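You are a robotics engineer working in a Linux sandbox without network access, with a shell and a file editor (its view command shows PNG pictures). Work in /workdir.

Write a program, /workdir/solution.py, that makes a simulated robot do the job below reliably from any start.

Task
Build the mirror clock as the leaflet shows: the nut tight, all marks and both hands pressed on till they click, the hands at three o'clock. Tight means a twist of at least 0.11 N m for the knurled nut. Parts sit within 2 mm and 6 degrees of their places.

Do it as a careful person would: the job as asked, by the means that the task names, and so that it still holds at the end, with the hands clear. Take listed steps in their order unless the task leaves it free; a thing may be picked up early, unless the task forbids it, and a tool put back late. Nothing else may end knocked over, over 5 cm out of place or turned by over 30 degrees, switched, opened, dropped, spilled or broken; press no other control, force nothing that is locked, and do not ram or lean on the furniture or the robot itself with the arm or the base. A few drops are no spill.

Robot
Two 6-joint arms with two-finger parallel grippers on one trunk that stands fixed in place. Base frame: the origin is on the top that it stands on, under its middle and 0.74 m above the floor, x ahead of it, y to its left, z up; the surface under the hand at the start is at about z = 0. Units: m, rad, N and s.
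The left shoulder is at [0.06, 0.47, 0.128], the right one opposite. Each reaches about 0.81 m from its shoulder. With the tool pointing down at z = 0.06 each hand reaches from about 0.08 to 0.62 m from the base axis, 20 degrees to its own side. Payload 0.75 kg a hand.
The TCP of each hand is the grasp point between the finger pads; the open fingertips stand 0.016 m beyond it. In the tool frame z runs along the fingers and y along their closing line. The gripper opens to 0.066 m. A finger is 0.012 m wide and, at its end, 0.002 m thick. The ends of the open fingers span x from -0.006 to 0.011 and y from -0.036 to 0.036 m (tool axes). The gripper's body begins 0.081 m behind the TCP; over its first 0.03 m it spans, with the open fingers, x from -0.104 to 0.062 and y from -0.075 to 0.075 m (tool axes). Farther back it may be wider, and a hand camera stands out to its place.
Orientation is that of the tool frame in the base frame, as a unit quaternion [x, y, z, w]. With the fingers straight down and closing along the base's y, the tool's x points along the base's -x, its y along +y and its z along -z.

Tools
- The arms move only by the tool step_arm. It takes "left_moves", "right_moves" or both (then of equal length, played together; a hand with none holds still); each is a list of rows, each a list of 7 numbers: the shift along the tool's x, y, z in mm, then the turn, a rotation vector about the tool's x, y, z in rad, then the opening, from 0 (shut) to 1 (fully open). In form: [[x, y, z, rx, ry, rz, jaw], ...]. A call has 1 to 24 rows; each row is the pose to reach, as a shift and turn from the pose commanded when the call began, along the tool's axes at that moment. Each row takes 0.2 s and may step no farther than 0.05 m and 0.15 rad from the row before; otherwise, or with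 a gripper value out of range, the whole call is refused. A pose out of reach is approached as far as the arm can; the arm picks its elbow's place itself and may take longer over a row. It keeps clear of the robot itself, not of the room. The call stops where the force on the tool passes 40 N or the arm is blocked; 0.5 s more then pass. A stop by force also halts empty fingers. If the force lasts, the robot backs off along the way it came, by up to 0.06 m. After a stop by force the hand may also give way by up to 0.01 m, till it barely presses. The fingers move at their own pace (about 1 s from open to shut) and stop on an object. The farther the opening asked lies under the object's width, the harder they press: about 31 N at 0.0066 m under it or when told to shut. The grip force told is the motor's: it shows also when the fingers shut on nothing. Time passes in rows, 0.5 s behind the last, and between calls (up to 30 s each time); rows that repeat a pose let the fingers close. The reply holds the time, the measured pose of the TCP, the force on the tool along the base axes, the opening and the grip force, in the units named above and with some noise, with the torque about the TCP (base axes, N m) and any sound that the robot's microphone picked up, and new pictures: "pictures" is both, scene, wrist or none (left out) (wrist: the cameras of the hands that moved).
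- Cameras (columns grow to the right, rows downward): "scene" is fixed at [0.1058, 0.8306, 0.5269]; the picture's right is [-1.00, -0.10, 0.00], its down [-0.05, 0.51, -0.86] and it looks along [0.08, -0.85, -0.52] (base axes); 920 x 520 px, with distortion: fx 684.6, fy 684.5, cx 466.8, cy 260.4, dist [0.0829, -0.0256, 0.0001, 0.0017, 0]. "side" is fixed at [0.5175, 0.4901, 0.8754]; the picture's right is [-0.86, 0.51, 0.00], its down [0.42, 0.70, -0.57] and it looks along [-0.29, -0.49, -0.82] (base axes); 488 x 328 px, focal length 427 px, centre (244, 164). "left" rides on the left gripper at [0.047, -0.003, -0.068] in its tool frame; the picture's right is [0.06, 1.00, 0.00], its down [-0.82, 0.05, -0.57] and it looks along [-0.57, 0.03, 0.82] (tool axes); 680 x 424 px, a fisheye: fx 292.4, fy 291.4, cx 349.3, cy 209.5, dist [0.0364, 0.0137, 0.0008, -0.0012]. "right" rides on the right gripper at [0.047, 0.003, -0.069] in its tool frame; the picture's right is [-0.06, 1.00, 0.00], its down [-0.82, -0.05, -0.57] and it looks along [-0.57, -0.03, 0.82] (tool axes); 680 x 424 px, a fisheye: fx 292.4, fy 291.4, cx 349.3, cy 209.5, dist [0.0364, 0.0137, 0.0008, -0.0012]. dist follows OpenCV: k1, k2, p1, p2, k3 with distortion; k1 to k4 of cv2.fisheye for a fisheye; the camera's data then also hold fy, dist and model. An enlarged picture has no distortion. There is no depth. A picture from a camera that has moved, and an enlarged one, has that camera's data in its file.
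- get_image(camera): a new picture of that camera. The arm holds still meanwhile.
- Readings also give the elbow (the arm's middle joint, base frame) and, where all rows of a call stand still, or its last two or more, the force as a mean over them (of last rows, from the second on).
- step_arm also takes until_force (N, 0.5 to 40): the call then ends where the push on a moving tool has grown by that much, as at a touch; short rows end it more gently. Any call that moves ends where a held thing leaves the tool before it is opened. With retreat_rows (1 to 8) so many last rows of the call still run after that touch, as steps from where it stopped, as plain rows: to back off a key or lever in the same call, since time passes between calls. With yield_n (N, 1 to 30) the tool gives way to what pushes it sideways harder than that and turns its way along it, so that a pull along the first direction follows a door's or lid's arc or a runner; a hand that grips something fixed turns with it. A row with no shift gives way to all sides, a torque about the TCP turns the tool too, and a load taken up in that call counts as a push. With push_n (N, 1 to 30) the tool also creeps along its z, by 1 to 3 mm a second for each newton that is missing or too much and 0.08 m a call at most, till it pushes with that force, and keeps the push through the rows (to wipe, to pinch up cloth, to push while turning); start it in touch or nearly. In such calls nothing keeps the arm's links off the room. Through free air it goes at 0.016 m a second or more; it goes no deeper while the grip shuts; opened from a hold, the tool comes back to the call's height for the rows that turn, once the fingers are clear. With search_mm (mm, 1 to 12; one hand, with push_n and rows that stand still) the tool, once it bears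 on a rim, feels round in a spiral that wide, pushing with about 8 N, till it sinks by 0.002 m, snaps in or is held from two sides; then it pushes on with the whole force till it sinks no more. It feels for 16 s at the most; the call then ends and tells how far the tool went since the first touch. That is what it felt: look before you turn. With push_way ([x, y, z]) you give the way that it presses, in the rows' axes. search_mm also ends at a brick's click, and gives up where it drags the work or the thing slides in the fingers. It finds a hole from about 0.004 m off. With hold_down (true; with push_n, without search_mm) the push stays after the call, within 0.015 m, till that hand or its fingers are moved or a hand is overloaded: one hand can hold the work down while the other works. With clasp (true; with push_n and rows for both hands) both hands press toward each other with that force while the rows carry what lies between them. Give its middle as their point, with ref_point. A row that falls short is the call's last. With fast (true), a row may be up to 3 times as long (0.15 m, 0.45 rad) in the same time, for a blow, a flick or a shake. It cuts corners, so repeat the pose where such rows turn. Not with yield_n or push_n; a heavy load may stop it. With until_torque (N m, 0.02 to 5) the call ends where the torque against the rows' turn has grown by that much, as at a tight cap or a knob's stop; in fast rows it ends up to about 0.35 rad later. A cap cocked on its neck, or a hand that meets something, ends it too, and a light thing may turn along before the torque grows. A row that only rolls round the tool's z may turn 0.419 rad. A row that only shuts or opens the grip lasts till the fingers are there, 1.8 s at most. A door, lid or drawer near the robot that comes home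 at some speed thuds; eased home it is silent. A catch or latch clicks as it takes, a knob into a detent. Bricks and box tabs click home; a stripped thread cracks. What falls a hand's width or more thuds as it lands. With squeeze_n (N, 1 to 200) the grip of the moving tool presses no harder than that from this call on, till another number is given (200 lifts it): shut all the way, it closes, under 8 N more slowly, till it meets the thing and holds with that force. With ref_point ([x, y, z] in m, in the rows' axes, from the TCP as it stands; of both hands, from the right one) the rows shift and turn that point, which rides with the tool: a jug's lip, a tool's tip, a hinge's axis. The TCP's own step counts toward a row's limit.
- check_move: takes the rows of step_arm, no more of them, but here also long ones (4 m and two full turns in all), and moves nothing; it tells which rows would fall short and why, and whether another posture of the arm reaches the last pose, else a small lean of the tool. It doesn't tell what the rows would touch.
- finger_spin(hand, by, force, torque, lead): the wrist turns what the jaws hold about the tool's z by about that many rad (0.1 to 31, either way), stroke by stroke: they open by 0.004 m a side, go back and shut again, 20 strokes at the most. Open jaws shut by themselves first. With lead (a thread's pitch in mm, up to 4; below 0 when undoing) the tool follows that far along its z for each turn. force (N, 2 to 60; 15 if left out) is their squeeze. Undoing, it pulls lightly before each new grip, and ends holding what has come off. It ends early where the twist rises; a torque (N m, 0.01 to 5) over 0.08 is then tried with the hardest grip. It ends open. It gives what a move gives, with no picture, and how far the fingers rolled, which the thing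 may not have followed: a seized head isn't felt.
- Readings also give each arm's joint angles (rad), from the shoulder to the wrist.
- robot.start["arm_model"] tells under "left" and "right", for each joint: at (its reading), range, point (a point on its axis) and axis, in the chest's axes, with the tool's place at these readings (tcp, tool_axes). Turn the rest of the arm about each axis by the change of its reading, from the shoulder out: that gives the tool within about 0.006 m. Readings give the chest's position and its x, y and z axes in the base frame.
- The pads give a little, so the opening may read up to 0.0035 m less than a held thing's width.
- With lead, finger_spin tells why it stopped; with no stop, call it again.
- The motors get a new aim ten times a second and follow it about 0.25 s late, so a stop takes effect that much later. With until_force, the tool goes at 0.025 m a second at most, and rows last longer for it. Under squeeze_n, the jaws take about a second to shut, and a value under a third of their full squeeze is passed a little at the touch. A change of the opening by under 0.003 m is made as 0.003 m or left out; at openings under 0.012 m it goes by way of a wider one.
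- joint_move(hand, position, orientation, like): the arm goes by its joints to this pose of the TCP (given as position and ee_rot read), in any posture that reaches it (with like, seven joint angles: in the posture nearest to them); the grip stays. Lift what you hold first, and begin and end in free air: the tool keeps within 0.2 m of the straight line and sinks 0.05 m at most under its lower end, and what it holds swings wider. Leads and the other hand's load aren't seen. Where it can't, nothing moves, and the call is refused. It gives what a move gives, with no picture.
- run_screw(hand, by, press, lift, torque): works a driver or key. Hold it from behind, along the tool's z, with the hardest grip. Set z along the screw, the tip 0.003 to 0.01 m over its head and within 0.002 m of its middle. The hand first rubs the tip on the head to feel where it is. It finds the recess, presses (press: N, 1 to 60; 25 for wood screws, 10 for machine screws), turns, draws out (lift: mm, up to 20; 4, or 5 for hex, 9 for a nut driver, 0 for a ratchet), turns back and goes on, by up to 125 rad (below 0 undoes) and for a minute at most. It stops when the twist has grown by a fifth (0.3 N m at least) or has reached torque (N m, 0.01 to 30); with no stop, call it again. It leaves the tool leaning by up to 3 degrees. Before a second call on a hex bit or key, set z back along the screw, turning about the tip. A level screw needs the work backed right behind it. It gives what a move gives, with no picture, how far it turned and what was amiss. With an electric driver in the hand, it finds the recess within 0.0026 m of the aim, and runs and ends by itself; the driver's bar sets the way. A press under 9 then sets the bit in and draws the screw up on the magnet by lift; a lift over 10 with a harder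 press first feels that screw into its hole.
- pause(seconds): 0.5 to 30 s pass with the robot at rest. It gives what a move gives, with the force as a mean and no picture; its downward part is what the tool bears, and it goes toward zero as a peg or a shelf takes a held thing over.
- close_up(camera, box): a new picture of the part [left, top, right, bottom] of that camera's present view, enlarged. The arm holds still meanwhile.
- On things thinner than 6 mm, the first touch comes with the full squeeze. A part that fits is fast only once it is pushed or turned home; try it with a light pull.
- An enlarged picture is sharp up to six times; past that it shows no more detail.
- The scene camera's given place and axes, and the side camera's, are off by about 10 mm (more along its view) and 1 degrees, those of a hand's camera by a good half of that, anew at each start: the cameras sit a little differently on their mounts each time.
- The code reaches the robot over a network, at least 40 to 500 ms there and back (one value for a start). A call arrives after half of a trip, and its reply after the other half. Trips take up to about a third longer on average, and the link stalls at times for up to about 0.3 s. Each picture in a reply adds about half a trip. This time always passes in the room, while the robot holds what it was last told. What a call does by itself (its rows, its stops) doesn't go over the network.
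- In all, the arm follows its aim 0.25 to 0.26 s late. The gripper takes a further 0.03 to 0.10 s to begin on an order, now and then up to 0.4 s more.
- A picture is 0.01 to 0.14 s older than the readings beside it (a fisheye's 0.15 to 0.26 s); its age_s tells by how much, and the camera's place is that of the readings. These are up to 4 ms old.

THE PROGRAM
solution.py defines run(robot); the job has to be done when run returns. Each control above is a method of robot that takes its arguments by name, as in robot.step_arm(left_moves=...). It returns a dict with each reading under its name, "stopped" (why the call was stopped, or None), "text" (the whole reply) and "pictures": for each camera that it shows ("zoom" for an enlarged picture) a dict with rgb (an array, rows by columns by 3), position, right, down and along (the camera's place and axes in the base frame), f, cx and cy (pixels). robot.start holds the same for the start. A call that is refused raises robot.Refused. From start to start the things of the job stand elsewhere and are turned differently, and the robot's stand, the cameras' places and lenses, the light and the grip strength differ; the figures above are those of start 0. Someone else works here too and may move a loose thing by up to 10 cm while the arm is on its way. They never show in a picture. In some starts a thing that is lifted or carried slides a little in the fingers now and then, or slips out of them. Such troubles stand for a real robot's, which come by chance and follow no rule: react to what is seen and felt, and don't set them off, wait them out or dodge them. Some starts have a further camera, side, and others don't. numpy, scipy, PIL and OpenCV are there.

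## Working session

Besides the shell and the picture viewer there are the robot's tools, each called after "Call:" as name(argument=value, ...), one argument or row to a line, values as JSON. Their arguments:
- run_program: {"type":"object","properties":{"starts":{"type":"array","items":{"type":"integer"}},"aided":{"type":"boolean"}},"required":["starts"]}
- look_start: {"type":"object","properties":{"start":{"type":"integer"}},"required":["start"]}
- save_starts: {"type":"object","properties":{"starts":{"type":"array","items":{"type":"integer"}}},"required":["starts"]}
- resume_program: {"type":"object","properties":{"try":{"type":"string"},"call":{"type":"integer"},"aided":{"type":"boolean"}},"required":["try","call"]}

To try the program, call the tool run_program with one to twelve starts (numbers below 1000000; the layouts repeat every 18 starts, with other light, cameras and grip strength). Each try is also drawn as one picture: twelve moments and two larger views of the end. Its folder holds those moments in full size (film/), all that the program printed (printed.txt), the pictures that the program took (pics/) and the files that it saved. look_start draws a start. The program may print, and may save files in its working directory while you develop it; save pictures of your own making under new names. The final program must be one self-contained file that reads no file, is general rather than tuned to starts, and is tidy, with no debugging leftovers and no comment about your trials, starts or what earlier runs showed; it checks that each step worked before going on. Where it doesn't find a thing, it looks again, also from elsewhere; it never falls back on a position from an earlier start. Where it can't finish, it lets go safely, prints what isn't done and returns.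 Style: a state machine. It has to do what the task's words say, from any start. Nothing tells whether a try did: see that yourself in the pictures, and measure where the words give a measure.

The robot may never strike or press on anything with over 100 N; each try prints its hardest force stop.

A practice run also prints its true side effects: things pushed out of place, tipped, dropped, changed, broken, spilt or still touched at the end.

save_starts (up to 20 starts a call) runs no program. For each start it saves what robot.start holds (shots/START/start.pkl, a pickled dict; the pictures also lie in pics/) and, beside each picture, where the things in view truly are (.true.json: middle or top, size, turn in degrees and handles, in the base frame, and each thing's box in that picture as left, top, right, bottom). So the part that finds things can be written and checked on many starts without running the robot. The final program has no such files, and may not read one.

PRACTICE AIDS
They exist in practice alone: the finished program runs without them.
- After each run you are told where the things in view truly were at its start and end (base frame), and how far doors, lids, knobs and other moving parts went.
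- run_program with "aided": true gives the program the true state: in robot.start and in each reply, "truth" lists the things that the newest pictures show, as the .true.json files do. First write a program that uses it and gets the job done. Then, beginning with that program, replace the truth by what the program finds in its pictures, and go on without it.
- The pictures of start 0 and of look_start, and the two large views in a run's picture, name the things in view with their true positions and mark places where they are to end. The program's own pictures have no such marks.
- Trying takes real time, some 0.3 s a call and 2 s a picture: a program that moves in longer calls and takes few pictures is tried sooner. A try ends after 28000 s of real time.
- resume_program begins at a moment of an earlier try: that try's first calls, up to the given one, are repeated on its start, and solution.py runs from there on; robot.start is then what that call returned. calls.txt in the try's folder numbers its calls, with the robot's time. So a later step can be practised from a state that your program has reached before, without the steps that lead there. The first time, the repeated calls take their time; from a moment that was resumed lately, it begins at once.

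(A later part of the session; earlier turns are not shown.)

```bash
cd /workdir; cat src/f_parts.py
```

```text
# ---------------------------------------------------------------- the parts and how they look
# Part frame: origin in the middle of the underside (of a hand's hub), z up, x along a hand's blade or to a lobe.

MAT_Z = 0.008
ROUND = np.pi / 18  # the step in which round parts are turned


def turned(*levels, count=32, phase=0.0):
    """The corners of a solid of revolution, given as (radius, height) levels."""
    return np.concatenate([ring(radius, z, count, phase) for radius, z in levels])


def blade(half_outline):
    return np.array([(x, side * y, z) for x, y in half_outline for side in (-1, 1) for z in (0.8, 2.8)])


def postures(tilts, ways, turns):
    """Orientations to try: each tilt toward each of several ways, with each turn about the part's own axis."""
    return np.array([rot_z(way) @ rot_y(np.radians(tilt)) @ rot_z(turn - way)
                     for tilt in tilts
                     for way in (np.arange(ways) * 2 * np.pi / ways if tilt % 180 else [0])
                     for turn in (np.add(turns, way) if tilt == 90 else turns)])


class Kind:
    """A kind of part, sizes in millimetres: convex solids, inlays of another colour on top, and rims seen on top."""

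    def __init__(self, name, colour, solids, inlays, rims, symmetry, orientations, width, tips):
        self.name, self.colour, self.orientations = name, colour, orientations
        self.solids, self.inlays, self.rims = ([0.001 * np.asarray(x) for x in group] for group in (solids, inlays, rims))
        self.corners = np.concatenate(self.solids)
        self.height = self.corners[:, 2].max()
        self.middle = np.array([0, 0, self.height / 2])
        self.centre = (self.corners.min(0) + self.corners.max(0)) / 2
        self.radius = np.linalg.norm(self.corners - self.centre, axis=1).max()
        self.turns = np.array([pose(rot_z(a)) for a in np.arange(0, 6.28, symmetry)])  # those that leave it the same
        self.is_mark, self.is_hand = name.endswith('mark'), name.endswith('hand')
        skews = (0.15, 0.3, 0.45) if self.is_hand else (0.2,) if symmetry > ROUND else ()
        self.skews = [pose(rot_z(a)) for a in (0, *np.outer(skews, [1, -1]).ravel())]  # those by which it may be off
        self.width = 0.001 * width  # between the fingers
        self.tips = 0.001 * tips  # how high above its underside the fingertips take it
        self.cloud = np.r_[self.corners[::3], np.linspace(self.middle, self.corners[self.corners[:, 0].argmax()], 12)]


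def round_mark(colour):
    return Kind(colour + ' mark', colour, [turned((10.4, 0), (11, 0.6), (11, 15.1), (10.1, 16))], [ring(4.6, 16, 32)], [],
                ROUND, postures((0, 20, 40, 90, 180), 18, [0]), 22, 8)


def clock_hand(name, colour, hub, stem, leaf, rims):
    return Kind(name, colour, [turned((7, 0), (8, 1), *hub), blade(stem), blade(leaf)], [], rims,
                2 * np.pi, None, 16.5, 4.8)


YELLOW, GREEN = round_mark('yellow'), round_mark('green')
RED = Kind('red mark', 'red', [turned((13.3, 0), (14.15, 0.6), (14.15, 15.4), (13.3, 16), count=4, phase=np.pi / 4)],
           [ring(5.65, 16, 4, np.pi / 4)], [], np.pi / 2,
           postures((0, 20, 40, 90, 180), 18, np.radians(np.arange(0, 90, 10))), 20, 8)
ROSETTE = Kind('rosette', 'orange', [turned((22.3, 0), (23, 0.7), (23, 9.2))]
               + [turned((5.9, 0), (6.63, 0.7), (6.63, 9.3), (6, 10), count=16) + lobe for lobe in ring(21.1, 0, 10)],
               [ring(2.6, 10, 12) + dot for dot in ring(22.15, 0, 10)], [], np.pi / 5,
               postures((0, 15), 12, np.radians(np.arange(0, 36, 4))), 52.3, 3.5)
NUT = Kind('nut', 'yellow', [turned((12.2, 0), (12.8, 0.7), (12.8, 8.4), (12.05, 9.2))], [],
           [ring(5.27, 9.2, 32), ring(12.05, 9.2, 32)], ROUND, postures((0, 20, 40, 90), 12, [0]), 25, 3.5)
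HOUR_HAND = clock_hand('hour hand', 'white', [(8, 9.7), (7.7, 10)], [(6, 3), (32.7, 1.93)],
                       [(31.7, 1.93), (37, 4.4), (42.9, 6.5), (48.7, 5.75), (56, 0.5)], [ring(2.55, 10, 24)])
MINUTE_HAND = clock_hand('minute hand', 'yellow', [(8.05, 10), (7.5, 10.5), (5, 12), (1.5, 13)], [(6, 3.1), (57.8, 1.87)],
                         [(56.8, 1.87), (61.9, 3.33), (67.5, 4.62), (73, 3.9), (80, 0.5)], [])
KINDS = [RED, YELLOW, GREEN, ROSETTE, NUT, HOUR_HAND, MINUTE_HAND]


def tones(rgb, blur):
    """Per pixel: red over green, green over blue and brightness, as logarithms."""
    c = np.log(cv2.GaussianBlur(rgb.astype(np.float32), (0, 0), blur) + 8)
    return np.dstack([c[..., 0] - c[..., 1], c[..., 1] - c[..., 2], c[..., 1]])


def table_tones(picture):
    red, yellow, light = np.moveaxis(tones(picture.rgb, 0.6), -1, 0)
    wood = (red > -0.05) & (red < 0.42) & (yellow > 0.08) & (yellow < 0.62) & (light > 4)
    return [np.median(x[wood]) for x in (red, yellow, light)] if wood.mean() > 0.05 else (0.2, 0.3, 4.9)


def colour_masks(picture):
    """For each colour of part, the pixels that have it."""
    red, yellow, light = np.moveaxis(tones(picture.rgb, 0.6 if picture.fisheye else 1.5), -1, 0)
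    red_0, yellow_0, light_0 = table_tones(picture.whole)
    warm = red - red_0 - 0.55 * (yellow - yellow_0)
    return {'red': (warm > 0.17) & (yellow > -0.1) & (yellow < 0.12 + 0.3 * red) & (light > 2.7),
            'orange': (warm > 0.08) & (yellow > 0.2 + 0.3 * red) & (red > red_0 + 0.18) & (light > 3.3),
            'green': (warm < -0.25) & (red < red_0 - 0.2) & (yellow > 0.02) & (light > 3.2),
            'yellow': (warm < -0.06) & (yellow > yellow_0 + 0.24) & (red > -0.12) & (light > 3.3),
            'white': (yellow + red < 0.45 * (yellow_0 + red_0) - 0.02) & (yellow + red > -0.22) & (light > light_0 - (0.15 if picture.fisheye else 0.55))}


class Blob:
    """A patch of one colour, measured as if it lay on the table, or on the dial where it is seen against that."""

    def __init__(self, colour, contour, picture, camera, dial):
        self.colour, self.contour = colour, contour
        off_axis = norm(picture.on_plane(camera, contour, dial[2, 3] + 0.006).mean(0)[:2] - dial[:2, 3])
        radii = np.linalg.norm(picture.on_plane(camera, contour, dial[2, 3]) - dial[:3, 3], axis=1)
        self.on_rim = np.mean(np.abs(radii - DIAL_RADIUS) < 0.012) > 0.65
        z = dial[2, 3] + 0.006 if off_axis < DIAL_RADIUS else MAT_Z + 0.006
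        self.outline = picture.on_plane(camera, contour, z)
        flat = self.outline[:, :2].astype(np.float32)
        (x, y), sides, _ = cv2.minAreaRect(flat)
        self.place = np.array([x, y, z])
        self.distance = norm(self.place - camera[:3, 3])
        self.area, self.length, self.width = cv2.contourArea(flat), max(sides), min(sides)
        self.uncut = bool(picture.inside(contour, 3).all())
        self.kinds = [kind for kind in KINDS if kind.colour == colour and self.may_be(kind)]

    def may_be(self, kind):
        if kind.is_hand:
            return 0.7 < self.length / np.ptp(kind.corners[:, 0]) < 1.4 and self.width < 0.034 and self.area > 150e-6
        if kind is ROSETTE:
            return 0.04 < self.length < 0.085 and self.area > 500e-6
        return 0.017 < self.length < 0.05 and self.width > 0.011 and self.area > 150e-6


def stands_out(blob, picture, mask):
    """Whether a blob is filled with its colour, and is no mere shine on the table or a piece of the dial's white rim."""
    x, y, width, height = cv2.boundingRect(blob.contour.astype(np.int32))
    gap = 1.5 if picture.fisheye else 5
    window = np.s_[max(y - 15, 0):y + height + 15, max(x - 15, 0):x + width + 15]
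    inside = cv2.fillPoly(np.zeros_like(mask), [blob.contour.astype(np.int32)], 1)[window]
    if mask[window][inside > 0].mean() < 0.55:
        return False
    if blob.colour != 'white':
        return True
    tone, outside = tones(picture.rgb[window], 0.6), cv2.distanceTransform(1 - inside, cv2.DIST_L2, 3)
    steps = tone[(outside > gap) & (outside < 2.7 * gap)] - np.median(tone[inside > 0], 0)
    return np.percentile(np.linalg.norm(steps, axis=1), 25) > 0.12 and not blob.on_rim


def find_blobs(picture, camera, dial):
    """The patches that may be parts."""
    blobs = []
    size = 3 if picture.fisheye else 9
    for colour, mask in colour_masks(picture).items():
        mask = mask.astype(np.uint8)
        if colour == 'white' and not picture.fisheye:  # without the dots and lines on the dial
            line = 1 + 2 * int(0.0013 * picture.f[0] / norm(picture.on_plane(camera, picture.c, dial[2, 3]) - camera[:3, 3]))
            mask = cv2.morphologyEx(mask, cv2.MORPH_OPEN, cv2.getStructuringElement(cv2.MORPH_ELLIPSE, (line, line)))
        mask = cv2.morphologyEx(mask, cv2.MORPH_CLOSE, np.ones((size, size), np.uint8))
        if not picture.fisheye:
            mask = cv2.morphologyEx(mask, cv2.MORPH_OPEN, np.ones((5, 5), np.uint8))
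        found = [Blob(colour, contour[:, 0].astype(float), picture, camera, dial)
                 for contour in cv2.findContours(mask, cv2.RETR_EXTERNAL, cv2.CHAIN_APPROX_NONE)[0]
                 if cv2.contourArea(contour) > 4 * size * size]
        blobs += [blob for blob in found if blob.kinds and stands_out(blob, picture, mask)]
    return blobs


def guess_poses(kind, blob, camera):
    """Poses in the camera's frame, no two alike, whose outline best matches a blob's; with each, whether it stands level."""
    rays = unit(apply(inv(camera), blob.outline))
    aim = turn_between(UP, rays.mean(0))
    rays = rays @ aim
    ways = ring(1, 0, 36)[:, :2]
    seen = (rays[:, :2] / rays[:, 2:] @ ways.T).max(0)
    distance = norm(blob.place - camera[:3, 3])
    orientations = camera[:3, :3].T @ kind.orientations
    corners = (kind.corners - kind.centre) @ np.swapaxes(aim.T @ orientations, 1, 2)
    reach = (corners[..., :2] / (distance + corners[..., 2:]) @ ways.T).max(1)
    basis = np.concatenate([reach[..., None], np.broadcast_to(ways, (len(reach), 36, 2))], -1)
    solution = np.linalg.pinv(basis) @ seen
    miss = distance * np.std(np.einsum('kij,kj->ki', basis, solution) - seen, axis=1)
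    places = np.c_[solution[:, 1:], np.ones(len(miss))] @ aim.T * (distance / solution[:, :1]) - orientations @ kind.centre
    poses = []
    order = np.argsort(miss + 0.001 * np.abs(solution[:, 0] - 1))
    for k in [order[kind.orientations[order, 2, 2] > 0.99][0], *order]:
        if all(T[:3, 2] @ orientations[k, :, 2] < (0.985 if kind is ROSETTE else 0.88) for T in poses):
            poses.append(pose(orientations[k], places[k]))
            if len(poses) == 6:
                break
    return [(T, k == 0) for k, T in enumerate(poses)]


def guess_hand(kind, blob, camera, levels):
    """Likewise for a hand, of which the blob may be only a piece: its point or its hub is at one end of that."""
    rays = blob.outline - camera[:3, 3]
    poses = []
    for level in levels:
        for end in ([kind.corners[:, 0].max(), 0, 0.002], [kind.corners[:, 0].min(), 0, 0.005]):
            flat = camera[:3, 3] + rays * ((level + end[2] - camera[2, 3]) / rays[:, 2:])
            axis = np.linalg.svd(flat - flat.mean(0), full_matrices=False)[2][0]
            for along in (flat @ axis, -flat @ axis):
                point = flat[along > along.max() - 0.001].mean(0)
                way = (point - flat.mean(0)) * end[0]
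                poses.append(inv(camera) @ pose(rot_z(np.arctan2(way[1], way[0])), point) @ inv(pose(p=end)))
    return [(T, True) for T in poses] + [(T, False) for T in poses[:4]]


def behind_fingers(points, eye, width):
    """Which points of the hand frame the fingers hide from the eye."""
    p = points[:, None] + np.linspace(0.01, 0.5, 50)[:, None] * (eye - points)[:, None]
    x, y, z = p[..., 0], np.abs(p[..., 1]) - width / 2, p[..., 2]
    return ((z > -0.001) & (y > 0.0012) & (y < 0.003 + 0.5 * z) & (x > -0.0066 - 0.3 * z) & (x < 0.0062 + 0.2 * z)).any(1)


class Fitter:
    """Fits parts to the edges of one close picture. Poses are in the camera's frame."""

    def __init__(self, picture, mount, width):
        self.picture, self.mount, self.width = picture, mount, width
        self.tones = tones(picture.rgb, 1.0)
        bins = np.clip((self.tones - [-1.6, -1.6, 2.0]) / [0.1, 0.1, 0.25], 0, [35, 43, 15]).astype(int)
        self.bins = np.ravel_multi_index(np.moveaxis(bins, -1, 0), (36, 44, 16))

    def pixels(self, T, points):
        return self.picture.project(apply(T, points))

    def faces_camera(self, kind, T):
        return T[:3, 2] @ unit(apply(T, 2 * kind.middle)) < -0.25

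    def scale(self, kind, T):
        """Pixels per metre at the part."""
        return self.picture.f[0] / apply(T, kind.middle)[2]

    def likeness(self, kind, T):
        """How much each pixel is coloured like the part rather than like what is round it, from 0 to 1."""
        body, inlay = np.zeros((2, *self.bins.shape), np.uint8)
        for solid in kind.solids:
            cv2.fillConvexPoly(body, cv2.convexHull(np.round(self.pixels(T, solid)).astype(np.int32)), 1)
        for curve in (kind.inlays if self.faces_camera(kind, T) else []):
            cv2.fillPoly(inlay, [np.round(self.pixels(T, curve)).astype(np.int32)], 1)
        body[inlay > 0] = 0
        gap = 0.0006 * self.scale(kind, T)
        inside = cv2.distanceTransform(body, cv2.DIST_L2, 3) > gap
        outside = cv2.distanceTransform(1 - body, cv2.DIST_L2, 3)
        shares = []
        for region in (inside, (outside > gap) & (outside < 10 * gap)):
            counts = np.bincount(self.bins[region], minlength=36 * 44 * 16).reshape(36, 44, 16) / max(region.sum(), 1)
            shares.append(gaussian_filter(counts, (0.6, 0.6, 0.8)).ravel() + 1e-6)
        return (shares[0] / (shares[0] + shares[1])).astype(np.float32)[self.bins]

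    def outline(self, kind, T):
        """Visible points of the part's edges, their normals away from its colour, and whether the colour changes there."""
        curves = []
        for solid in kind.solids:
            pixels = self.pixels(T, solid).astype(np.float32)
            order = cv2.convexHull(pixels, returnPoints=False)[:, 0]
            curves.append((solid[order], pixels[order], 1))
        hulls = [pixels for _, pixels, _ in curves]
        if self.faces_camera(kind, T):
            curves += [(curve, self.pixels(T, curve), -1) for curve in kind.inlays]
            curves += [(curve, self.pixels(T, curve), 0) for curve in kind.rims]
        spacing = 0.0009 * self.scale(kind, T)
        result = []
        for points, pixels, sense in curves:
            sides = np.roll(pixels, -1, 0) - pixels
            ends = np.r_[0, np.cumsum(np.linalg.norm(sides, axis=1))]
            along = np.interp(np.arange(spacing / 2, ends[-1], spacing), ends, np.arange(len(ends)))
            k, share = along.astype(int) % len(points), along[:, None] % 1
            here = pixels[k] + share * sides[k]
            normals = unit(sides[k])[:, ::-1] * [1, -1]
            normals *= (sense or 1) * np.sign(((here - pixels.mean(0)) * normals).sum(1))[:, None]
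            free = np.array([sense < 1 or all(hull is pixels or cv2.pointPolygonTest(hull, tuple(map(float, u)), True) < -2
                                              for hull in hulls) for u in here], bool)
            spots = points[k] + share * (np.roll(points, -1, 0) - points)[k]
            result.append(np.c_[spots, normals, np.full(len(k), abs(sense))][free])
        result = np.concatenate(result)
        shown = self.picture.inside(self.pixels(T, result[:, :3]), 4)
        shown &= ~behind_fingers(apply(self.mount @ T, result[:, :3]), self.mount[:3, 3], self.width)
        return result[shown, :3], result[shown, 3:5], result[shown, 5] > 0

    def edges(self, likeness, pixels, normals, coloured, reach):
        """For each point, how far along its normal the best edge lies, and how strong that edge is."""
        steps = np.arange(-int(reach) - 3, int(reach) + 4)
        line = pixels[:, None] + steps[:, None] * normals[:, None]

        def change(values):
            return values[:, :-4] + values[:, 1:-3] - values[:, 3:-1] - values[:, 4:]
        contrast = np.linalg.norm(change(sample(self.tones, line)) * [1, 1, 0.7], axis=-1) / 2
        contrast = contrast / (contrast + 0.2)
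        fall = change(sample(likeness, line)) / 2
        strength = np.where(coloured[:, None], contrast * np.clip(0.3 + fall, 0.05, 1), 0.7 * contrast)
        k = 1 + np.argmax((strength * np.exp(-0.4 * (steps[2:-2] / reach) ** 2))[:, 1:-1], 1)
        before, best, after = (strength[np.arange(len(k)), k + d] for d in (-1, 0, 1))
        return steps[2:-2][k] + np.clip(0.5 * (before - after) / np.minimum(before + after - 2 * best, -1e-6), -1, 1), best

    def refine(self, kind, T, leash, reaches=(0.002, 0.0012, 0.0007, 0.0004)):
        """The part's pose near T, and the share of its edges that the picture bears out."""
        for reach in reaches:
            points, normals, coloured = self.outline(kind, T)
            if len(points) < 20:
                return T, 0.0
            scale, pixels = self.scale(kind, T), self.pixels(T, points)
            shift, strength = self.edges(self.likeness(kind, T), pixels, normals, coloured, max(3.0, reach * scale))
            seen, weight = pixels + shift[:, None] * normals, np.minimum(strength / 0.3, 1) / (0.25 * reach * scale)

            def moved(x):
                return T @ pose(p=kind.middle) @ twist(x * SMALL) @ pose(p=-kind.middle)
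            x = fit(lambda x: ((self.pixels(moved(x), points) - seen) * normals).sum(1) * weight,
                    lambda x: np.r_[leash(moved(x)), x / 20], np.zeros(6), 2)[0]
            T = moved(x)
        miss = ((self.pixels(T, points) - seen) * normals).sum(1) / scale
        return T, float(np.mean(np.minimum(strength / 0.25, 1) * np.exp(-0.5 * (miss / (0.0004 if kind is NUT else 0.00022)) ** 2)))

    def shows_mirror(self, kind, T):
        """Whether the top of a mark at that pose has a patch in its middle that is not of the mark's colour."""
        def tint(radii):
            points = np.concatenate([ring(radius, kind.height, 16) for radius in radii])
            return sample(self.tones, self.pixels(T, points))[:, :2]
        body = np.median(tint((0.0082, 0.009)), 0)
        return np.percentile(np.linalg.norm(tint((0.001, 0.002, 0.003, 0.0036)) - body, axis=1), 70) > 0.3 * norm(body)


def flipped(kind, T):
    return T @ pose(p=kind.middle) @ pose(rot_x(np.pi)) @ pose(p=-kind.middle)


def foot_of(kind, T):
    return float(apply(T, kind.corners)[:, 2].min())


def recognise(fitter, camera, blob, levels):
    """The kind and the pose in the base frame that explain a blob best, and how well; the part rests on one of the levels."""
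    best = None, None, 0.0
    for kind in blob.kinds:
        def rests(T):
            return np.array([min(foot_of(kind, camera @ T) - levels, key=abs) / 0.001])

        def keeps(axis, give):
            return lambda T: np.r_[rests(T), np.cross(T[:3, 2], axis) / give]
        for guess, level in guess_hand(kind, blob, camera, levels) if kind.is_hand else guess_poses(kind, blob, camera):
            if kind.is_mark and guess[:3, 2] @ guess[:3, 3] > 0:
                guess = flipped(kind, guess)
            T, _ = fitter.refine(kind, guess, keeps(guess[:3, 2], 0.003 if level else 0.05), (0.0035, 0.002, 0.0012))
            if kind.is_mark and not fitter.shows_mirror(kind, T):
                T = flipped(kind, T)
            T, score = fitter.refine(kind, T, keeps(guess[:3, 2], 0.003 if level else 1), (0.001, 0.0007, 0.0004))
            score -= 0.08 * (not level) + 0.03 * max(abs(rests(T)[0]) - 2.5, 0)
            if kind is NUT and tilt_of(camera @ T) > np.pi / 2:
                T = flipped(kind, T)
            if score > best[2]:
                best = kind, camera @ T, score
            if kind.is_hand and score > 0.8:
                break
    return best
```

```bash
cd /workdir; cat src/g_plan.py; cat devjob.py; cat tr.sh lg.sh o_hands.py
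```

```text
# ---------------------------------------------------------------- planning

VIEW = pose(p=[-0.012, 0, 0.05])  # from a grasp to where the hand looks at it
TALL = 1.0
LEANS = np.array([pose(rot_y(a)) for a in np.linspace(-0.6, 0.6, 13)])
YAWS = np.array([pose(rot_z(a)) for a in np.arange(24) * np.pi / 12])
CRUISE, OVER_FOOT = 0.09, 0.14  # the least height of a longer move, and of any move near the arm's foot
SPARE = 0.013  # by how much the fingers open beyond a part


def hand_points(opening):
    """Points on the gripper in the hand frame; all but the fingers' are set low to leave them more room."""
    fingers = [lattice([-0.0065 - 0.3 * z, 0.0055 + 0.2 * z],
                       np.outer([-1, 1], [opening / 2, min(opening / 2 + 0.002 + 0.5 * z, 0.075)]).ravel(), [z])
               for z in (0, 0.005, 0.01, 0.018, 0.028, 0.04, 0.055)]
    rail = lattice([-0.03, 0, 0.03], np.linspace(-0.078, 0.078, 7), [0.075])
    bracket = lattice(np.linspace(0.03, 0.11, 4), [-0.03, 0, 0.03], [0.088, 0.14])
    camera = lattice([-0.065, -0.045, -0.025], [-0.025, 0, 0.025], [0.062])
    return np.concatenate([*fingers, rail, bracket, camera, ring(0.035, 0, 8) + WRIST])


class Relief:
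    """A height map of what stands on the table, made of convex shapes: each is some points and its top."""

    STEP, CORNER, SHAPE = 0.002, np.array([-0.3, -0.8]), (800, 550)
    TIGHT, WIDE = 0.002, 0.012

    def __init__(self, shapes):
        heights = np.zeros(self.SHAPE, np.float32)
        for points, top in sorted(shapes, key=lambda shape: shape[1]):
            cv2.fillConvexPoly(heights, cv2.convexHull(self.cells(points)), float(top))
        self.maps = {margin: cv2.dilate(heights, cv2.getStructuringElement(cv2.MORPH_ELLIPSE, (size, size)))
                     for margin in (self.TIGHT, self.WIDE) for size in [2 * round(margin / self.STEP) + 1]}

    def cells(self, points):
        cells = np.round((points[..., :2] - self.CORNER) / self.STEP)
        return np.clip(cells, 0, np.array(self.SHAPE[::-1]) - 1).astype(np.int32)

    def rise(self, points, margin):
        """How far each set of points has to rise to clear all low things, and whether a tall one is in its way."""
        cells = self.cells(points)
        heights = self.maps[margin][cells[..., 1], cells[..., 0]]
        return (np.where(heights < TALL, heights, 0) - points[..., 2]).max(-1), (heights >= TALL).any(-1)

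    def crowding(self, arm, hands, points):
        """The cost of how near to other things the hand, with these points, and the forearm come in each pose."""
        wrist = (hands[:, :3, :3] @ WRIST + hands[:, :3, 3])[:, None]
        back = (arm.chain.shoulder - wrist) * [1, 1, 0]
        along = wrist + np.linspace(0, 1, 10)[:, None] * (back - 0.12 * unit(back))
        aside = 0.035 * np.cross(UP, unit(back))
        points = np.concatenate([points @ np.swapaxes(hands[:, :3, :3], 1, 2) + hands[:, None, :3, 3],
                                 along + aside, along - aside], 1)
        (tight, blocked), (wide, close) = self.rise(points, self.TIGHT), self.rise(points, self.WIDE)
        return np.where(blocked, np.inf, (tight > 0) * (40 + 2000 * tight) + 3 * (wide > 0) + 5 * close)

    def cost(self, arm, hands, points, steepest=np.pi):
        """How awkward and how crowded each hand pose is; infinite where it cannot be had or leans more than `steepest`."""
        wrist = hands[..., :3, :3] @ WRIST + hands[..., :3, 3] - arm.chain.shoulder
        reach = np.linalg.norm(wrist + 0.03 * UP, axis=-1)
        tilt = np.arccos(np.clip(hands[..., 2, 2], -1, 1))
        heading = wrap(np.arctan2(hands[..., 1, 0], hands[..., 0, 0]) - np.arctan2(wrist[..., 1], wrist[..., 0]))
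        costs = (tilt / 0.3) ** 2 + (heading / 1.5) ** 2 + (np.maximum(reach - 0.55, 0) / 0.025) ** 2
        possible = (reach < REACH) & (np.abs(heading) < 2.85) & (tilt < steepest)
        costs[possible] += self.crowding(arm, hands[possible], points) + cramping(arm, hands[possible], points)
        return np.where(possible, costs, np.inf)


def cramping(arm, hands, points):
    """The cost of how near the hand, with these points, comes to the room that the robot keeps round the arm's foot."""
    points = points @ np.swapaxes(hands[:, :3, :3], 1, 2) + hands[:, None, :3, 3]
    room = np.interp(points[..., 2], [0, 0.115, 0.145], [0.1, 0.088, 0.05])
    depth = (room - np.linalg.norm(points[..., :2] - arm.chain.shoulder[:2], axis=-1)).max(-1, initial=-1)
    return np.where(depth < 0.028, (np.maximum(depth + 0.02, 0) / 0.006) ** 2, np.inf)


def cheapest(arm, hands, costs, opening, approach=()):
    """The index of the cheapest hand pose that the arm can take, by way of the approach's poses from it; or None."""
    for k in np.argsort(costs)[:min(60, np.isfinite(costs).sum())]:
        if arm.can_take([*(hands[k] @ T for T in approach), hands[k]], opening):
            return k
    return None


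def plan_view(arm, relief, point, dislike):
    """A pose from which the hand looks at the point; dislike(rays) is the cost of the directions toward the camera."""
    hands = (pose(p=point) @ YAWS[:, None] @ LEANS[::2] @ VIEW).reshape(-1, 4, 4)
    hands, extra = np.r_[hands, hands @ pose(p=[-0.012, 0, 0.05])], np.repeat([0, 8], len(hands))
    rays = unit((hands @ arm.mount)[:, :3, 3] - point)
    k = cheapest(arm, hands, relief.cost(arm, hands, hand_points(FULL_OPENING)) + dislike(rays) + extra, FULL_OPENING)
    if k is None:
        raise Trouble('no pose to look from')
    return hands[k]


def grasps(arm, kind, part, floor):
    """Hand poses that take the part, the width between the fingers in each, and the cost of how poorly each holds it."""
    depth = 0.004 if kind.is_mark else 0.003
    ways = [(turn[:3, 1], [0, 0, kind.tips + depth], kind.width, 0) for turn in kind.turns]
    if kind.is_hand:  # best along the blade, so that one fingertip can bear on its root
        ways = [(sense * axis, *ways[0][1:3], cost) for sense in (-1, 1) for axis, cost in zip(np.eye(3), (0, 20))]
    if kind.is_mark:
        ways += [(sense * UP, kind.middle, kind.height, 0) for sense in (-1, 1)]
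    if kind.is_mark or kind is NUT:  # close by the arm's foot, there may be only one way to get at it
        outward, aside = rot_z(arm.chain.bearing(part[:3, 3])).T[:2] @ part[:3, :3]
        ways += [(aside, kind.middle + shift * outward, np.ptp(kind.corners @ aside), 15 + 5000 * shift) for shift in (0.003, 0.006)]
    tips = lattice([-0.005, 0.005], [-(kind.width + SPARE) / 2, (kind.width + SPARE) / 2], [0])
    hands, widths, costs = [], [], []
    for axis, point, width, cost in ways:
        across = part[:3, :3] @ axis
        if abs(across[2]) < 0.45:
            up = unit(UP - across[2] * across)
            leaning = pose(np.c_[np.cross(across, up), across, up], apply(part, point)) @ LEANS @ pose(p=-depth * UP)
            lift = np.maximum(floor + 0.0025 - (leaning[:, 2, :3] @ tips.T).min(1) - leaning[:, 2, 3], 0) / leaning[:, 2, 2]
            leaning[:, :3, 3] += lift[:, None] * leaning[:, :3, 2]
            hands.append(leaning)
            widths += [width] * len(lift)
            costs.append(cost + (lift / 0.0015) ** 2 + (across[2] / 0.12) ** 2)
    if not hands:
        raise Trouble(f'the {kind.name} lies so that it cannot be taken')
    return np.concatenate(hands), np.array(widths), np.concatenate(costs)


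def seating(arm, relief, kind, seat, helds):
    """For each way of holding the part and each of its turns: the hand pose that seats it, and its cost."""
    hands = seat @ kind.turns @ inv(helds)[:, None]
    return hands, relief.cost(arm, lifted(hands, 0.003), hand_points(kind.width + SPARE), 0.42)


def landing(kind, helds):
    """For each way of holding the part and each lean of the hand: the cost of how it lands when it is let go."""
    tilt = np.arccos(np.clip((LEANS @ helds[:, None])[..., 2, 2], -1, 1))
    lying = np.where((np.abs(tilt - np.pi / 2) < 0.42) & kind.is_mark, 30 + ((tilt - np.pi / 2) / 0.2) ** 2, np.inf)
    return np.where(tilt < 0.65, (tilt / 0.22) ** 2, lying)


def plan_grasp(arm, relief, kind, part, seat, shunned):
    """The hand pose that takes the part so that it can be seated, or else set down well; the width it takes, and its cost."""
    foot = foot_of(kind, part)
    on_edge = 0.1 < tilt_of(part) < 1.2 and foot < MAT_Z / 2
    hands, widths, costs = grasps(arm, kind, part, foot + on_edge * (MAT_Z - 0.001))
    helds = inv(hands) @ part
    direct = seating(arm, relief, kind, seat, helds)[1].min(1)
    indirect = 12 + (landing(kind, helds) + (np.arccos(LEANS[:, 2, 2]) / 0.3) ** 2).min(1)
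    costs += (relief.cost(arm, hands, hand_points(kind.width + SPARE)) + np.minimum(direct, indirect)
              + relief.crowding(arm, hands @ VIEW, hand_points(FULL_OPENING)))
    if kind is ROSETTE:
        costs += (helds[:, 0, 2] / 0.1) ** 2
    for hand in shunned:
        costs += 15 * (np.einsum('kij,ij->k', hands[:, :3, :3], hand[:3, :3]) > 1 + 2 * np.cos(0.35))
    k = cheapest(arm, hands, costs, kind.width + SPARE, [VIEW])
    return (None, None, np.inf) if k is None else (hands[k], widths[k], costs[k])


def plan_seating(arm, relief, kind, seat, held):
    """The hand pose in which the held part sits at its seat, or None if there is no good one."""
    hands, costs = (x[0] for x in seating(arm, relief, kind, seat, held[None]))
    k = cheapest(arm, hands, costs + 0.1 * np.linalg.norm(hands[:, :3, :3] - arm.hand[:3, :3], axis=(1, 2)), arm.width)
    return None if k is None else hands[k]


def plan_spot(arm, relief, kind, held, dial, next_arm):
    """A hand pose in which the held part rests on the dial's free face, where the next arm can take it."""
    parts = LEANS @ held
    leans = LEANS.copy()
    leans[:, :2, 3] = -(parts[:, :3, :3] @ kind.middle + parts[:, :3, 3])[:, :2]
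    leans[:, 2, 3] = [-foot_of(kind, part) for part in parts]
    spots = np.array([pose(p=p) for p in apply(dial, np.r_[ring(0.046, 0, 12), ring(0.058, 0, 12)])])
    hands = spots[:, None, None] @ YAWS[:, None] @ leans
    far = np.array([max(next_arm.chain.span(spot[:3, 3]) - 0.45, 0) / 0.04 for spot in spots])
    points = np.r_[hand_points(arm.width + SPARE), apply(held, kind.cloud)]
    costs = relief.cost(arm, lifted(hands, 0.002), points) + landing(kind, held[None])[0] + far[:, None, None] ** 2
    hands = hands.reshape(-1, 4, 4)
    k = cheapest(arm, hands, costs.ravel() + 0.1 * np.linalg.norm(hands[:, :3, :3] - arm.hand[:3, :3], axis=(1, 2)), arm.width)
    if k is None:
        raise Trouble(f'no place to set the {kind.name} down')
    return hands[k]


def plan_path(arm, relief, goal, points):
    """Poses by which the hand, with these points, gets to the goal: over low things, and round tall ones."""
    chain, start = arm.chain, arm.hand
    if near(start, goal, 0.008, 0.15):
        return []
    free = [*(chain.shoulder + rot_z(-0.75 * arm.sign) @ [0.3, 0, 0])[:2], 0.1]
    turned_to = [pose(rot_z(chain.bearing(free) - chain.bearing(T[:3, 3])) @ T[:3, :3], free) for T in (start, goal)]
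    best = None
    for stops in ([], turned_to[1:], turned_to[:1], turned_to):
        poses = [start]
        for a, b in zip([start, *stops], [*stops, goal]):
            count = 1 + int(max(norm(a[:3, 3] - b[:3, 3]) / 0.025, abs(chain.heading(a) - chain.heading(b)) / 0.13))
            poses += [chain.between(a, b, (k + 1) / count) for k in range(count)]
        crowding = relief.crowding(arm, lifted(np.array(poses), 0.5), points)
        faults = np.minimum(crowding / 50, 2).sum() + 0.5 * len(stops)
        if best is None or faults < best[0]:
            best = faults, poses
        if faults < 0.5:
            break
    poses = best[1]
    for spread in (True, False):
        needs = np.array([max(T[2, 3] + max(relief.rise(apply(T, points), relief.WIDE)[0] + 0.01, 0),
                              OVER_FOOT * (chain.span(T[:3, 3]) < NEAR_FOOT)) for T in poses])
        if spread:
            needs = np.max([needs, np.r_[needs[1:], 0], np.r_[0, needs[:-1]]], 0).clip(CRUISE * (not near(start, goal, 0.08, np.pi)))
        heights = np.minimum(np.maximum.accumulate(needs), np.maximum.accumulate(needs[::-1])[::-1])
        poses = [chain.within_reach(lifted(T, z - T[2, 3])) for T, z in zip(poses, heights)]
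    return [T for T in poses if arm.posture(T) is not None]

# ---- tracing (not part of the final program)
import functools as _ft, os as _os
_T0=_tm.time()
def _P(T):
    if T is None: return None
    return f"{mm(T[:3,3]).tolist()} t{np.degrees(tilt_of(T)):.1f} y{np.degrees(yaw_of(T)):.1f}"
def _wrap(owner,name,after=None,before=None):
    f=getattr(owner,name) if owner else globals()[name]
    @_ft.wraps(f)
    def g(*a,**k):
        if before: say(before(*a,**k))
        try: r=f(*a,**k)
        except Exception as e:
            if before and name in _STATES: say('!!',name,repr(e)[:200])
            raise
        if after: say(after(r,*a,**k))
        return r
    if owner: setattr(owner,name,g)
    else: globals()[name]=g
_STATES='calibrate survey choose look pick carry set_down insert press screw check recover find_dial give_up finish'.split()
for _n in _STATES: _wrap(Job,_n,before=(lambda n:lambda s:f"== {n} {s.arm.side[0]} {s.seat.name if s.seat else ''} t{s.robot.t:.0f} call{s.robot.n} w{_tm.time()-_T0:.0f}"+(f" at {mm(s.thing.place).tolist()}" if n=='look' else ''))(_n))
_wrap(Job,'glance',after=lambda r,s:'glance '+' '.join(f"{b.colour[0]}{len(b.kinds)}{np.round(b.place[:2]*1000).astype(int).tolist()}" for b in r).replace(', ',',')+f' things {len(s.things)}')
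_wrap(Job,'see_dial',after=lambda r,s:f'dial {_P(s.dial)}')
_wrap(Job,'measure',after=lambda r,s,kind,g,l:f'measure {kind.name} s{r[1]:.2f} {_P(r[0])} guess-off {mm(untwist(inv(g[0])@r[0])).tolist()}')
_wrap(Job,'inspect',after=lambda r,s:f'held {_P(s.held)}')
_wrap(Job,'measure_seated',after=lambda r,s,h:f'seated {_P(r)}')
_wrap(Calibration,'agrees',after=lambda r,s:f'cal max {np.abs(s.misses(s.x)).max():.1f} views {[len(v) for v in s.views.values()]} dial {_P(s.dial)} '+' '.join(str(mm(a.errors).tolist()) for a in s.arms))
_wrap(None,'recognise',after=lambda r,*a:f'recognise {r[0].name if r[0] else None} s{r[2]:.2f} {_P(r[1])}')
_wrap(None,'plan_grasp',after=lambda r,arm,rel,kind,part,*a:'  no grasp' if r[0] is None else f'  grasp {arm.side[0]} c{r[2]:.1f} {_P(r[0])} head{arm.chain.heading(r[0]):.2f} w{r[1]} held {_P(inv(r[0])@part)}')
_wrap(None,'plan_seating',after=lambda r,*a:f'seating {_P(r)}')
_wrap(None,'plan_spot',after=lambda r,arm,rel,kind,held,*a:f'spot {_P(r)} part {_P(r@held)}')
_wrap(Arm,'bear',after=lambda r,s,g,f,**k:f'   bear {f} off {mm(-s.miss(g)).tolist()}')
_wrap(Arm,'settle',after=lambda r,s,g,*a:f'   settled off {mm(-s.miss(g)).tolist()}')
_wrap(Arm,'roll',after=lambda r,s,*a,**k:f"   roll q5 {s.q[5]} torque {s.robot.last[s.side+'_torque']}")
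_run0=run
_print=print
def print(*a,file=None,**k):
    if file is None and str(a[0]).startswith(('Not done','The clock','t','Traceback')) or file is None and 'Error' in str(a[0]): _print(*[str(x)[:600] for x in a])
    _print(*a,file=_LOG)
def _main(robot):
    job=Job(robot)
    if ONLY: job.todo=[s for s in job.todo if ONLY(s)]
    job.run(); print(f't{robot.t:.0f} calls {robot.n} pics {robot.npic}')
run=guarded(_main)
#!/bin/bash
# troubles of each run
for d in /workdir/runs/$1_*; do echo "$(basename $d): $(grep '^!!' $d/log.txt | sed -e "s/Trouble(.//; s/')$//; s/^!! //" | cut -c1-70 | sort | uniq -c | sort -rn | sed 's/  */ /g' | tr '\n' ';') down $(grep -c '^== set_down' $d/log.txt) surv $(grep -c '^== survey' $d/log.txt) short $(grep -c 'out of reach,' $d/log.txt) $(grep -h '^cal max' $d/log.txt | head -1| cut -c1-13)"; done
#!/bin/bash
# lg.sh RUN PATTERN NTH BEFORE AFTER : log excerpt
f=/workdir/runs/$1/log.txt; n=$(grep -n -- "$2" $f | sed -n "${3:-1}p" | cut -d: -f1)
sed -n "$((n-${4:-10})),$((n+${5:-5}))p" $f | sed -e 's/ w[0-9]* n/ n/; s/step_ //; s/, /,/g; s/  */ /g' | cut -c1-${6:-200}
ONLY=lambda s:s.kind.is_hand
LIMIT=560
```

```bash
cd /workdir; ./tr.sh 018; for s in 22 25 28; do echo "--- $s"; grep -v '^  \[' runs/018_start$s/log.txt | grep -v 'glance\|settled\|bear' | sed -n '/== choose/,$p' | cut -c1-170 | head -70; done
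```

```text
018_start22:  down 0 surv 1 short 0 cal max 5.2 v
018_start23:  1 check the part is not seen on its seat; down 1 surv 2 short 0 cal max 3.4 v
018_start24:  down 0 surv 1 short 0 cal max 3.0 v
018_start25:  down 0 surv 1 short 0 cal max 1.9 v
018_start26:  1 pick the fingers did not close on the part; 1 choose IndexError('list index out of range; 1 check the part is not seen on its seat; down 0 surv 1 short 0 cal max 3.4 v
018_start27:  down 0 surv 1 short 0 cal max 1.6 v
018_start28:  down 0 surv 1 short 0 cal max 4.3 v
018_start29:  1 pick the fingers did not close on the part; 1 look RuntimeError('dev time limit; 1 insert the part does not go in; 1 check the part is not seen on its seat; down 0 surv 1 short 0 cal max 3.4 v
018_start30:  1 pick the fingers did not close on the part; 1 choose IndexError('list index out of range; 1 check the part is not seen on its seat; down 0 surv 1 short 0 cal max 4.2 v
018_start31:  1 pick the fingers did not close on the part; 1 look RuntimeError('dev time limit; 1 check the part is not seen on its seat; down 0 surv 1 short 0 cal max 3.7 v
018_start32:  2 insert the part does not go in; down 2 surv 1 short 0 cal max 2.1 v
018_start34:  down 0 surv 5 short 0 cal max 2.5 v
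--- 22
== choose r  t102 call58 w272
  grasp l c9.0 [381.8, 157.5, 13.9] t17.2 y-90.0 head-0.80 w0.0165 held [2.3, 0.0, -4.5] t17.2 y90.0
  no grasp
== look l hour hand t107 call59 w279 at [405.8, 156.6, 14.0]
recognise hour hand s0.92 [383.3, 145.2, 7.6] t0.2 y29.0
== pick l hour hand t111 call63 w296
  grasp l c8.8 [382.8, 146.0, 12.6] t17.2 y-61.0 head-0.28 w0.0165 held [2.3, -0.0, -4.5] t17.1 y90.0
measure hour hand s0.91 [384.6, 143.9, 8.2] t0.1 y29.2 guess-off [0.5, -1.8, 0.6, -3.3, -2.2, 2.5]
  grasp l c8.8 [384.2, 144.7, 13.2] t17.2 y-60.9 head-0.28 w0.0165 held [2.3, 0.0, -4.4] t17.3 y90.0
== carry l hour hand t124 call72 w328
seating [312.6, -58.5, 60.0] t17.3 y-179.7
dial [311.2, -59.2, 37.0] t0.2 y0.3
measure hour hand s0.85 [311.7, -58.5, 91.0] t1.2 y-89.7 guess-off [0.1, 0.6, 0.2, 22.1, 4.6, -4.6]
held [1.2, 0.1, -2.5] t16.0 y89.7
seating [311.7, -59.0, 60.7] t15.8 y-179.4
== insert l hour hand t132 call77 w365
dial [310.3, -58.7, 37.2] t0.2 y0.2
measure hour hand s0.78 [310.6, -59.1, 59.5] t1.4 y-89.7 guess-off [-0.1, 0.2, -0.1, 31.0, 2.0, -3.9]
held [1.0, 0.0, -2.7] t14.3 y89.5
== check l hour hand t147 call88 w420
dial [311.0, -57.2, 36.5] t0.1 y0.3
measure hour hand s0.85 [311.0, -56.7, 58.0] t0.5 y-89.6 guess-off [-0.4, 0.1, 0.5, -7.3, 6.0, 2.3]
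seated [-0.4, 0.1, 0.5] t0.5 y0.1
== choose l hour hand t151 call92 w439
  no grasp
  grasp r c0.6 [379.7, -285.2, 12.3] t0.0 y90.0 head1.05 w0.0165 held [0.0, 0.0, -4.8] t0.0 y-90.0
== look r minute hand t159 call93 w451 at [415.7, -285.2, 14.0]
recognise minute hand s0.89 [408.6, -250.3, 9.4] t0.1 y-73.7
== pick r minute hand t162 call97 w466
  grasp r c0.2 [408.6, -250.3, 14.2] t0.1 y16.3 head-0.28 w0.0165 held [-0.0, 0.0, -4.8] t0.0 y-90.0
measure minute hand s0.92 [408.6, -250.6, 9.6] t0.3 y-73.7 guess-off [0.3, -0.1, 0.2, 3.0, 2.4, 0.2]
  grasp r c0.2 [408.6, -250.6, 14.4] t0.2 y16.3 head-0.28 w0.0165 held [0.0, 0.0, -4.8] t0.2 y-90.0
== carry r minute hand t175 call106 w496
seating [310.9, -55.3, 72.8] t0.1 y90.3
dial [310.9, -57.8, 36.5] t0.2 y0.3
measure minute hand s0.71 [309.4, -57.5, 87.7] t9.5 y14.5 guess-off [0.4, 0.9, -0.1, 163.5, -25.4, 251.2]
held [-0.9, -0.4, -4.9] t9.6 y-75.6
seating [311.0, -56.0, 72.7] t9.8 y75.9
dial [311.2, -57.9, 36.6] t0.2 y0.2
measure minute hand s0.80 [311.9, -59.3, 85.9] t3.0 y5.9 guess-off [0.3, 0.3, -1.8, -48.1, -22.6, 93.5]
held [-0.2, -0.6, -6.6] t7.7 y-70.4
seating [311.3, -56.8, 74.6] t7.8 y70.6
dial [311.2, -58.2, 36.4] t0.2 y0.2
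measure minute hand s0.82 [310.3, -58.5, 80.9] t0.8 y2.8 guess-off [-0.1, -0.1, 0.1, 1.9, 8.3, 44.9]
held [-0.4, -0.6, -6.5] t7.5 y-67.8
seating [311.4, -56.9, 74.3] t7.6 y68.0
== insert r minute hand t189 call118 w559
dial [311.1, -57.8, 36.7] t0.2 y0.2
measure minute hand s0.79 [311.0, -57.7, 68.2] t1.6 y6.5 guess-off [-0.3, 0.0, 1.3, 15.9, 18.2, 106.4]
held [-0.6, -0.2, -5.2] t7.7 y-61.6
== check r minute hand t218 call137 w675
dial [311.0, -58.0, 36.2] t0.2 y0.2
measure minute hand s0.85 [311.0, -57.4, 67.2] t1.1 y-28.4 guess-off [-0.0, 0.6, -0.5, 19.2, -4.8, -499.3]
seated [-0.0, 0.6, -0.5] t1.1 y-28.6
== choose r minute hand t219 call141 w687
== finish r minute hand t219 call141 w687
Not done: the minute hand is locked 29 degrees off
t227 calls 142 pics 42
--- 25
== choose r  t86 call57 w247
  grasp l c4.9 [278.3, 175.8, 13.8] t0.0 y-90.0 head-0.64 w0.0165 held [0.0, 0.0, -4.8] t0.0 y90.0
  grasp r c22.9 [278.3, 177.2, 14.2] t28.6 y-90.0 head-2.82 w0.0165 held [3.7, 0.0, -3.8] t28.6 y90.0
== look l hour hand t90 call58 w255 at [302.3, 175.8, 14.0]
recognise hour hand s0.94 [286.2, 193.8, 10.2] t0.3 y-41.6
== pick l hour hand t94 call62 w273
  grasp l c5.0 [286.3, 193.8, 15.0] t0.3 y48.4 head1.73 w0.0165 held [-0.0, 0.0, -4.8] t0.1 y-90.0
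measure hour hand s0.93 [285.0, 193.8, 10.5] t0.9 y-41.4 guess-off [-0.9, -0.8, 0.4, 0.6, 11.4, 3.8]
  grasp l c5.0 [285.1, 193.8, 15.3] t0.9 y48.6 head1.74 w0.0165 held [-0.0, 0.0, -4.8] t0.1 y-90.0
== carry l hour hand t106 call72 w309
seating [260.5, -13.2, 61.2] t0.1 y-0.5
dial [260.1, -12.0, 36.3] t0.1 y-0.5
measure hour hand s0.83 [259.3, -10.9, 87.3] t0.4 y-90.5 guess-off [-0.0, -0.3, -0.2, 2.6, -1.5, -3.3]
held [-0.5, 0.0, -4.4] t0.1 y-90.2
seating [260.6, -12.0, 61.7] t0.1 y-0.3
== insert l hour hand t109 call76 w330
dial [260.3, -11.9, 36.6] t0.1 y-0.5
measure hour hand s0.74 [259.3, -11.5, 60.8] t5.5 y-56.1 guess-off [-0.2, -0.2, 1.4, 95.2, 16.7, 598.4]
held [-0.7, 0.2, -3.0] t5.5 y-55.9
== check l hour hand t128 call90 w430
dial [260.2, -12.4, 36.1] t0.0 y-0.5
measure hour hand s0.89 [260.1, -11.8, 58.1] t1.4 y-122.2 guess-off [-0.6, -0.1, 0.9, -19.4, 16.5, -553.4]
seated [-0.6, -0.1, 0.9] t1.4 y-31.7
== choose l hour hand t129 call94 w445
  no grasp
  grasp r c4.4 [349.6, -216.6, 12.4] t11.5 y90.0 head0.85 w0.0165 held [-1.5, 0.0, -4.6] t11.5 y-90.0
== look r minute hand t137 call95 w458 at [385.6, -217.2, 14.0]
recognise minute hand s0.93 [363.8, -190.9, 9.4] t0.1 y-46.0
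== pick r minute hand t140 call99 w473
  grasp r c24.7 [363.7, -190.9, 14.2] t0.1 y-46.0 head-1.55 w0.0165 held [0.0, 0.0, -4.8] t0.0 y-0.0
measure minute hand s0.95 [363.1, -190.7, 10.4] t0.6 y-46.0 guess-off [-0.5, -0.3, 1.0, 2.0, 10.5, 1.5]
  grasp r c24.7 [363.2, -190.8, 15.2] t0.2 y-46.0 head-1.55 w0.0165 held [-0.1, 0.0, -4.8] t0.6 y0.0
== carry r minute hand t154 call109 w510
seating [261.3, -12.4, 71.7] t0.6 y-0.5
dial [260.4, -14.0, 36.3] t0.1 y-0.5
measure minute hand s0.82 [261.9, -14.4, 83.4] t1.2 y0.4 guess-off [1.4, 0.3, -2.8, 11.4, -17.0, 22.7]
held [0.2, 0.3, -6.9] t0.8 y1.3
seating [260.2, -14.2, 74.7] t0.7 y-1.8
== insert r minute hand t157 call113 w531
dial [260.2, -14.5, 36.5] t0.1 y-0.5
measure minute hand s0.83 [260.9, -14.6, 68.1] t0.7 y-0.0 guess-off [0.4, -0.0, -0.5, 0.8, -13.9, 1.1]
held [0.6, 0.3, -7.4] t1.4 y1.4
== check r minute hand t173 call126 w598
dial [260.1, -14.4, 36.3] t0.1 y-0.5
measure minute hand s0.91 [259.9, -14.0, 67.5] t0.3 y-0.4 guess-off [-0.3, 0.3, -0.3, 3.6, 3.5, 1.3]
seated [-0.3, 0.3, -0.3] t0.3 y0.1
== choose r minute hand t176 call130 w614
== finish r minute hand t176 call130 w614
Not done: the hour hand is locked 32 degrees off
t182 calls 131 pics 38
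--- 28
== choose r  t95 call57 w252
  grasp l c32.0 [237.6, 161.6, 13.8] t5.7 y180.0 head-2.09 w0.0165 held [-0.8, 0.0, -4.8] t5.7 y180.0
  grasp r c78.1 [237.9, 162.8, 14.0] t22.9 y90.0 head0.27 w0.0165 held [-3.0, 0.0, -4.2] t22.9 y-90.0
== look l hour hand t100 call58 w259 at [261.9, 161.6, 14.0]
recognise hour hand s0.88 [261.0, 139.1, 8.5] t0.2 y86.4
== pick l hour hand t104 call62 w278
  grasp l c8.5 [261.3, 139.1, 13.3] t5.7 y-3.6 head0.96 w0.0165 held [-0.8, -0.0, -4.8] t5.7 y90.0
measure hour hand s0.92 [259.6, 139.4, 9.3] t0.8 y86.1 guess-off [0.2, 1.3, 0.8, 8.5, 8.8, -5.4]
  grasp l c8.1 [259.7, 139.5, 14.1] t0.7 y-3.9 head0.96 w0.0165 held [-0.1, 0.0, -4.8] t0.4 y90.0
== carry l hour hand t117 call71 w311
seating [256.3, -9.7, 61.8] t0.4 y179.0
dial [256.9, -9.9, 36.3] t0.1 y-0.9
measure hour hand s0.78 [256.5, -8.3, 87.4] t2.7 y-90.3 guess-off [0.1, -1.2, 0.8, -45.3, 11.4, 0.4]
held [0.2, 0.1, -4.0] t2.2 y90.0
seating [257.0, -9.7, 61.3] t2.2 y179.0
== insert l hour hand t124 call76 w346
dial [256.6, -9.6, 36.5] t0.1 y-1.0
measure hour hand s0.76 [257.1, -9.6, 60.3] t3.2 y-116.1 guess-off [-0.3, 0.0, 0.7, -54.2, -2.5, -438.9]
held [0.1, -0.2, -3.3] t5.3 y64.9
== check l hour hand t146 call92 w434
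dial [257.4, -8.9, 36.2] t0.1 y-0.9
measure hour hand s0.87 [257.5, -8.4, 58.5] t0.8 y-66.9 guess-off [-0.5, 0.1, 1.4, -3.0, 14.9, 419.7]
seated [-0.5, 0.1, 1.4] t0.9 y24.1
== choose l hour hand t150 call96 w451
  no grasp
  grasp r c3.4 [339.6, -243.7, 12.3] t0.0 y90.0 head0.89 w0.0165 held [0.0, 0.0, -4.8] t0.0 y-90.0
== look r minute hand t158 call97 w463 at [375.5, -243.7, 14.0]
recognise minute hand s0.93 [369.8, -207.8, 8.3] t0.2 y-79.0
== pick r minute hand t161 call101 w479
  grasp r c25.2 [369.7, -207.8, 13.1] t0.1 y101.0 head1.06 w0.0165 held [-0.0, 0.0, -4.8] t0.1 y180.0
measure minute hand s0.90 [369.8, -208.4, 9.6] t1.1 y-78.9 guess-off [0.7, -0.1, 1.3, -12.0, -15.0, 0.8]
  grasp r c25.2 [369.8, -208.3, 14.4] t0.6 y101.1 head1.06 w0.0165 held [-0.1, 0.0, -4.8] t1.0 y-180.0
== carry r minute hand t175 call110 w511
seating [255.3, -8.8, 73.0] t0.9 y179.1
dial [256.8, -9.5, 36.4] t0.1 y-1.0
measure minute hand s0.82 [254.9, -10.0, 84.5] t2.3 y-0.4 guess-off [-1.2, 0.3, -3.1, -0.1, -39.2, 13.8]
held [-1.0, -0.3, -8.5] t3.2 y-179.2
seating [256.3, -9.7, 76.4] t3.2 y178.2
== insert r minute hand t178 call114 w534
dial [256.5, -9.7, 36.2] t0.1 y-1.0
measure minute hand s0.78 [256.1, -10.1, 69.0] t0.5 y-0.3 guess-off [0.7, -0.2, 1.3, 0.5, 5.3, 3.8]
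held [-1.6, -0.1, -7.2] t2.9 y-179.0
== check r minute hand t197 call127 w612
dial [256.6, -10.4, 36.1] t0.1 y-1.0
measure minute hand s0.85 [256.4, -9.9, 66.8] t1.4 y-0.7 guess-off [-0.2, 0.5, -0.8, 22.5, -5.7, 3.7]
seated [-0.2, 0.5, -0.8] t1.3 y0.2
== choose r minute hand t202 call131 w632
== finish r minute hand t202 call131 w632
Not done: the hour hand is locked 24 degrees off
t209 calls 132 pics 38
```

```bash
cd /workdir; ls runs | grep 017; diff runs/017_start22/solution.py runs/018_start22/solution.py | cut -c1-200
```

```text
017_start19
017_start23
017_start24
017_start26
017_start29
017_start31
017_start32
017_start34diff: runs/017_start22/solution.py: No such file or directory
```

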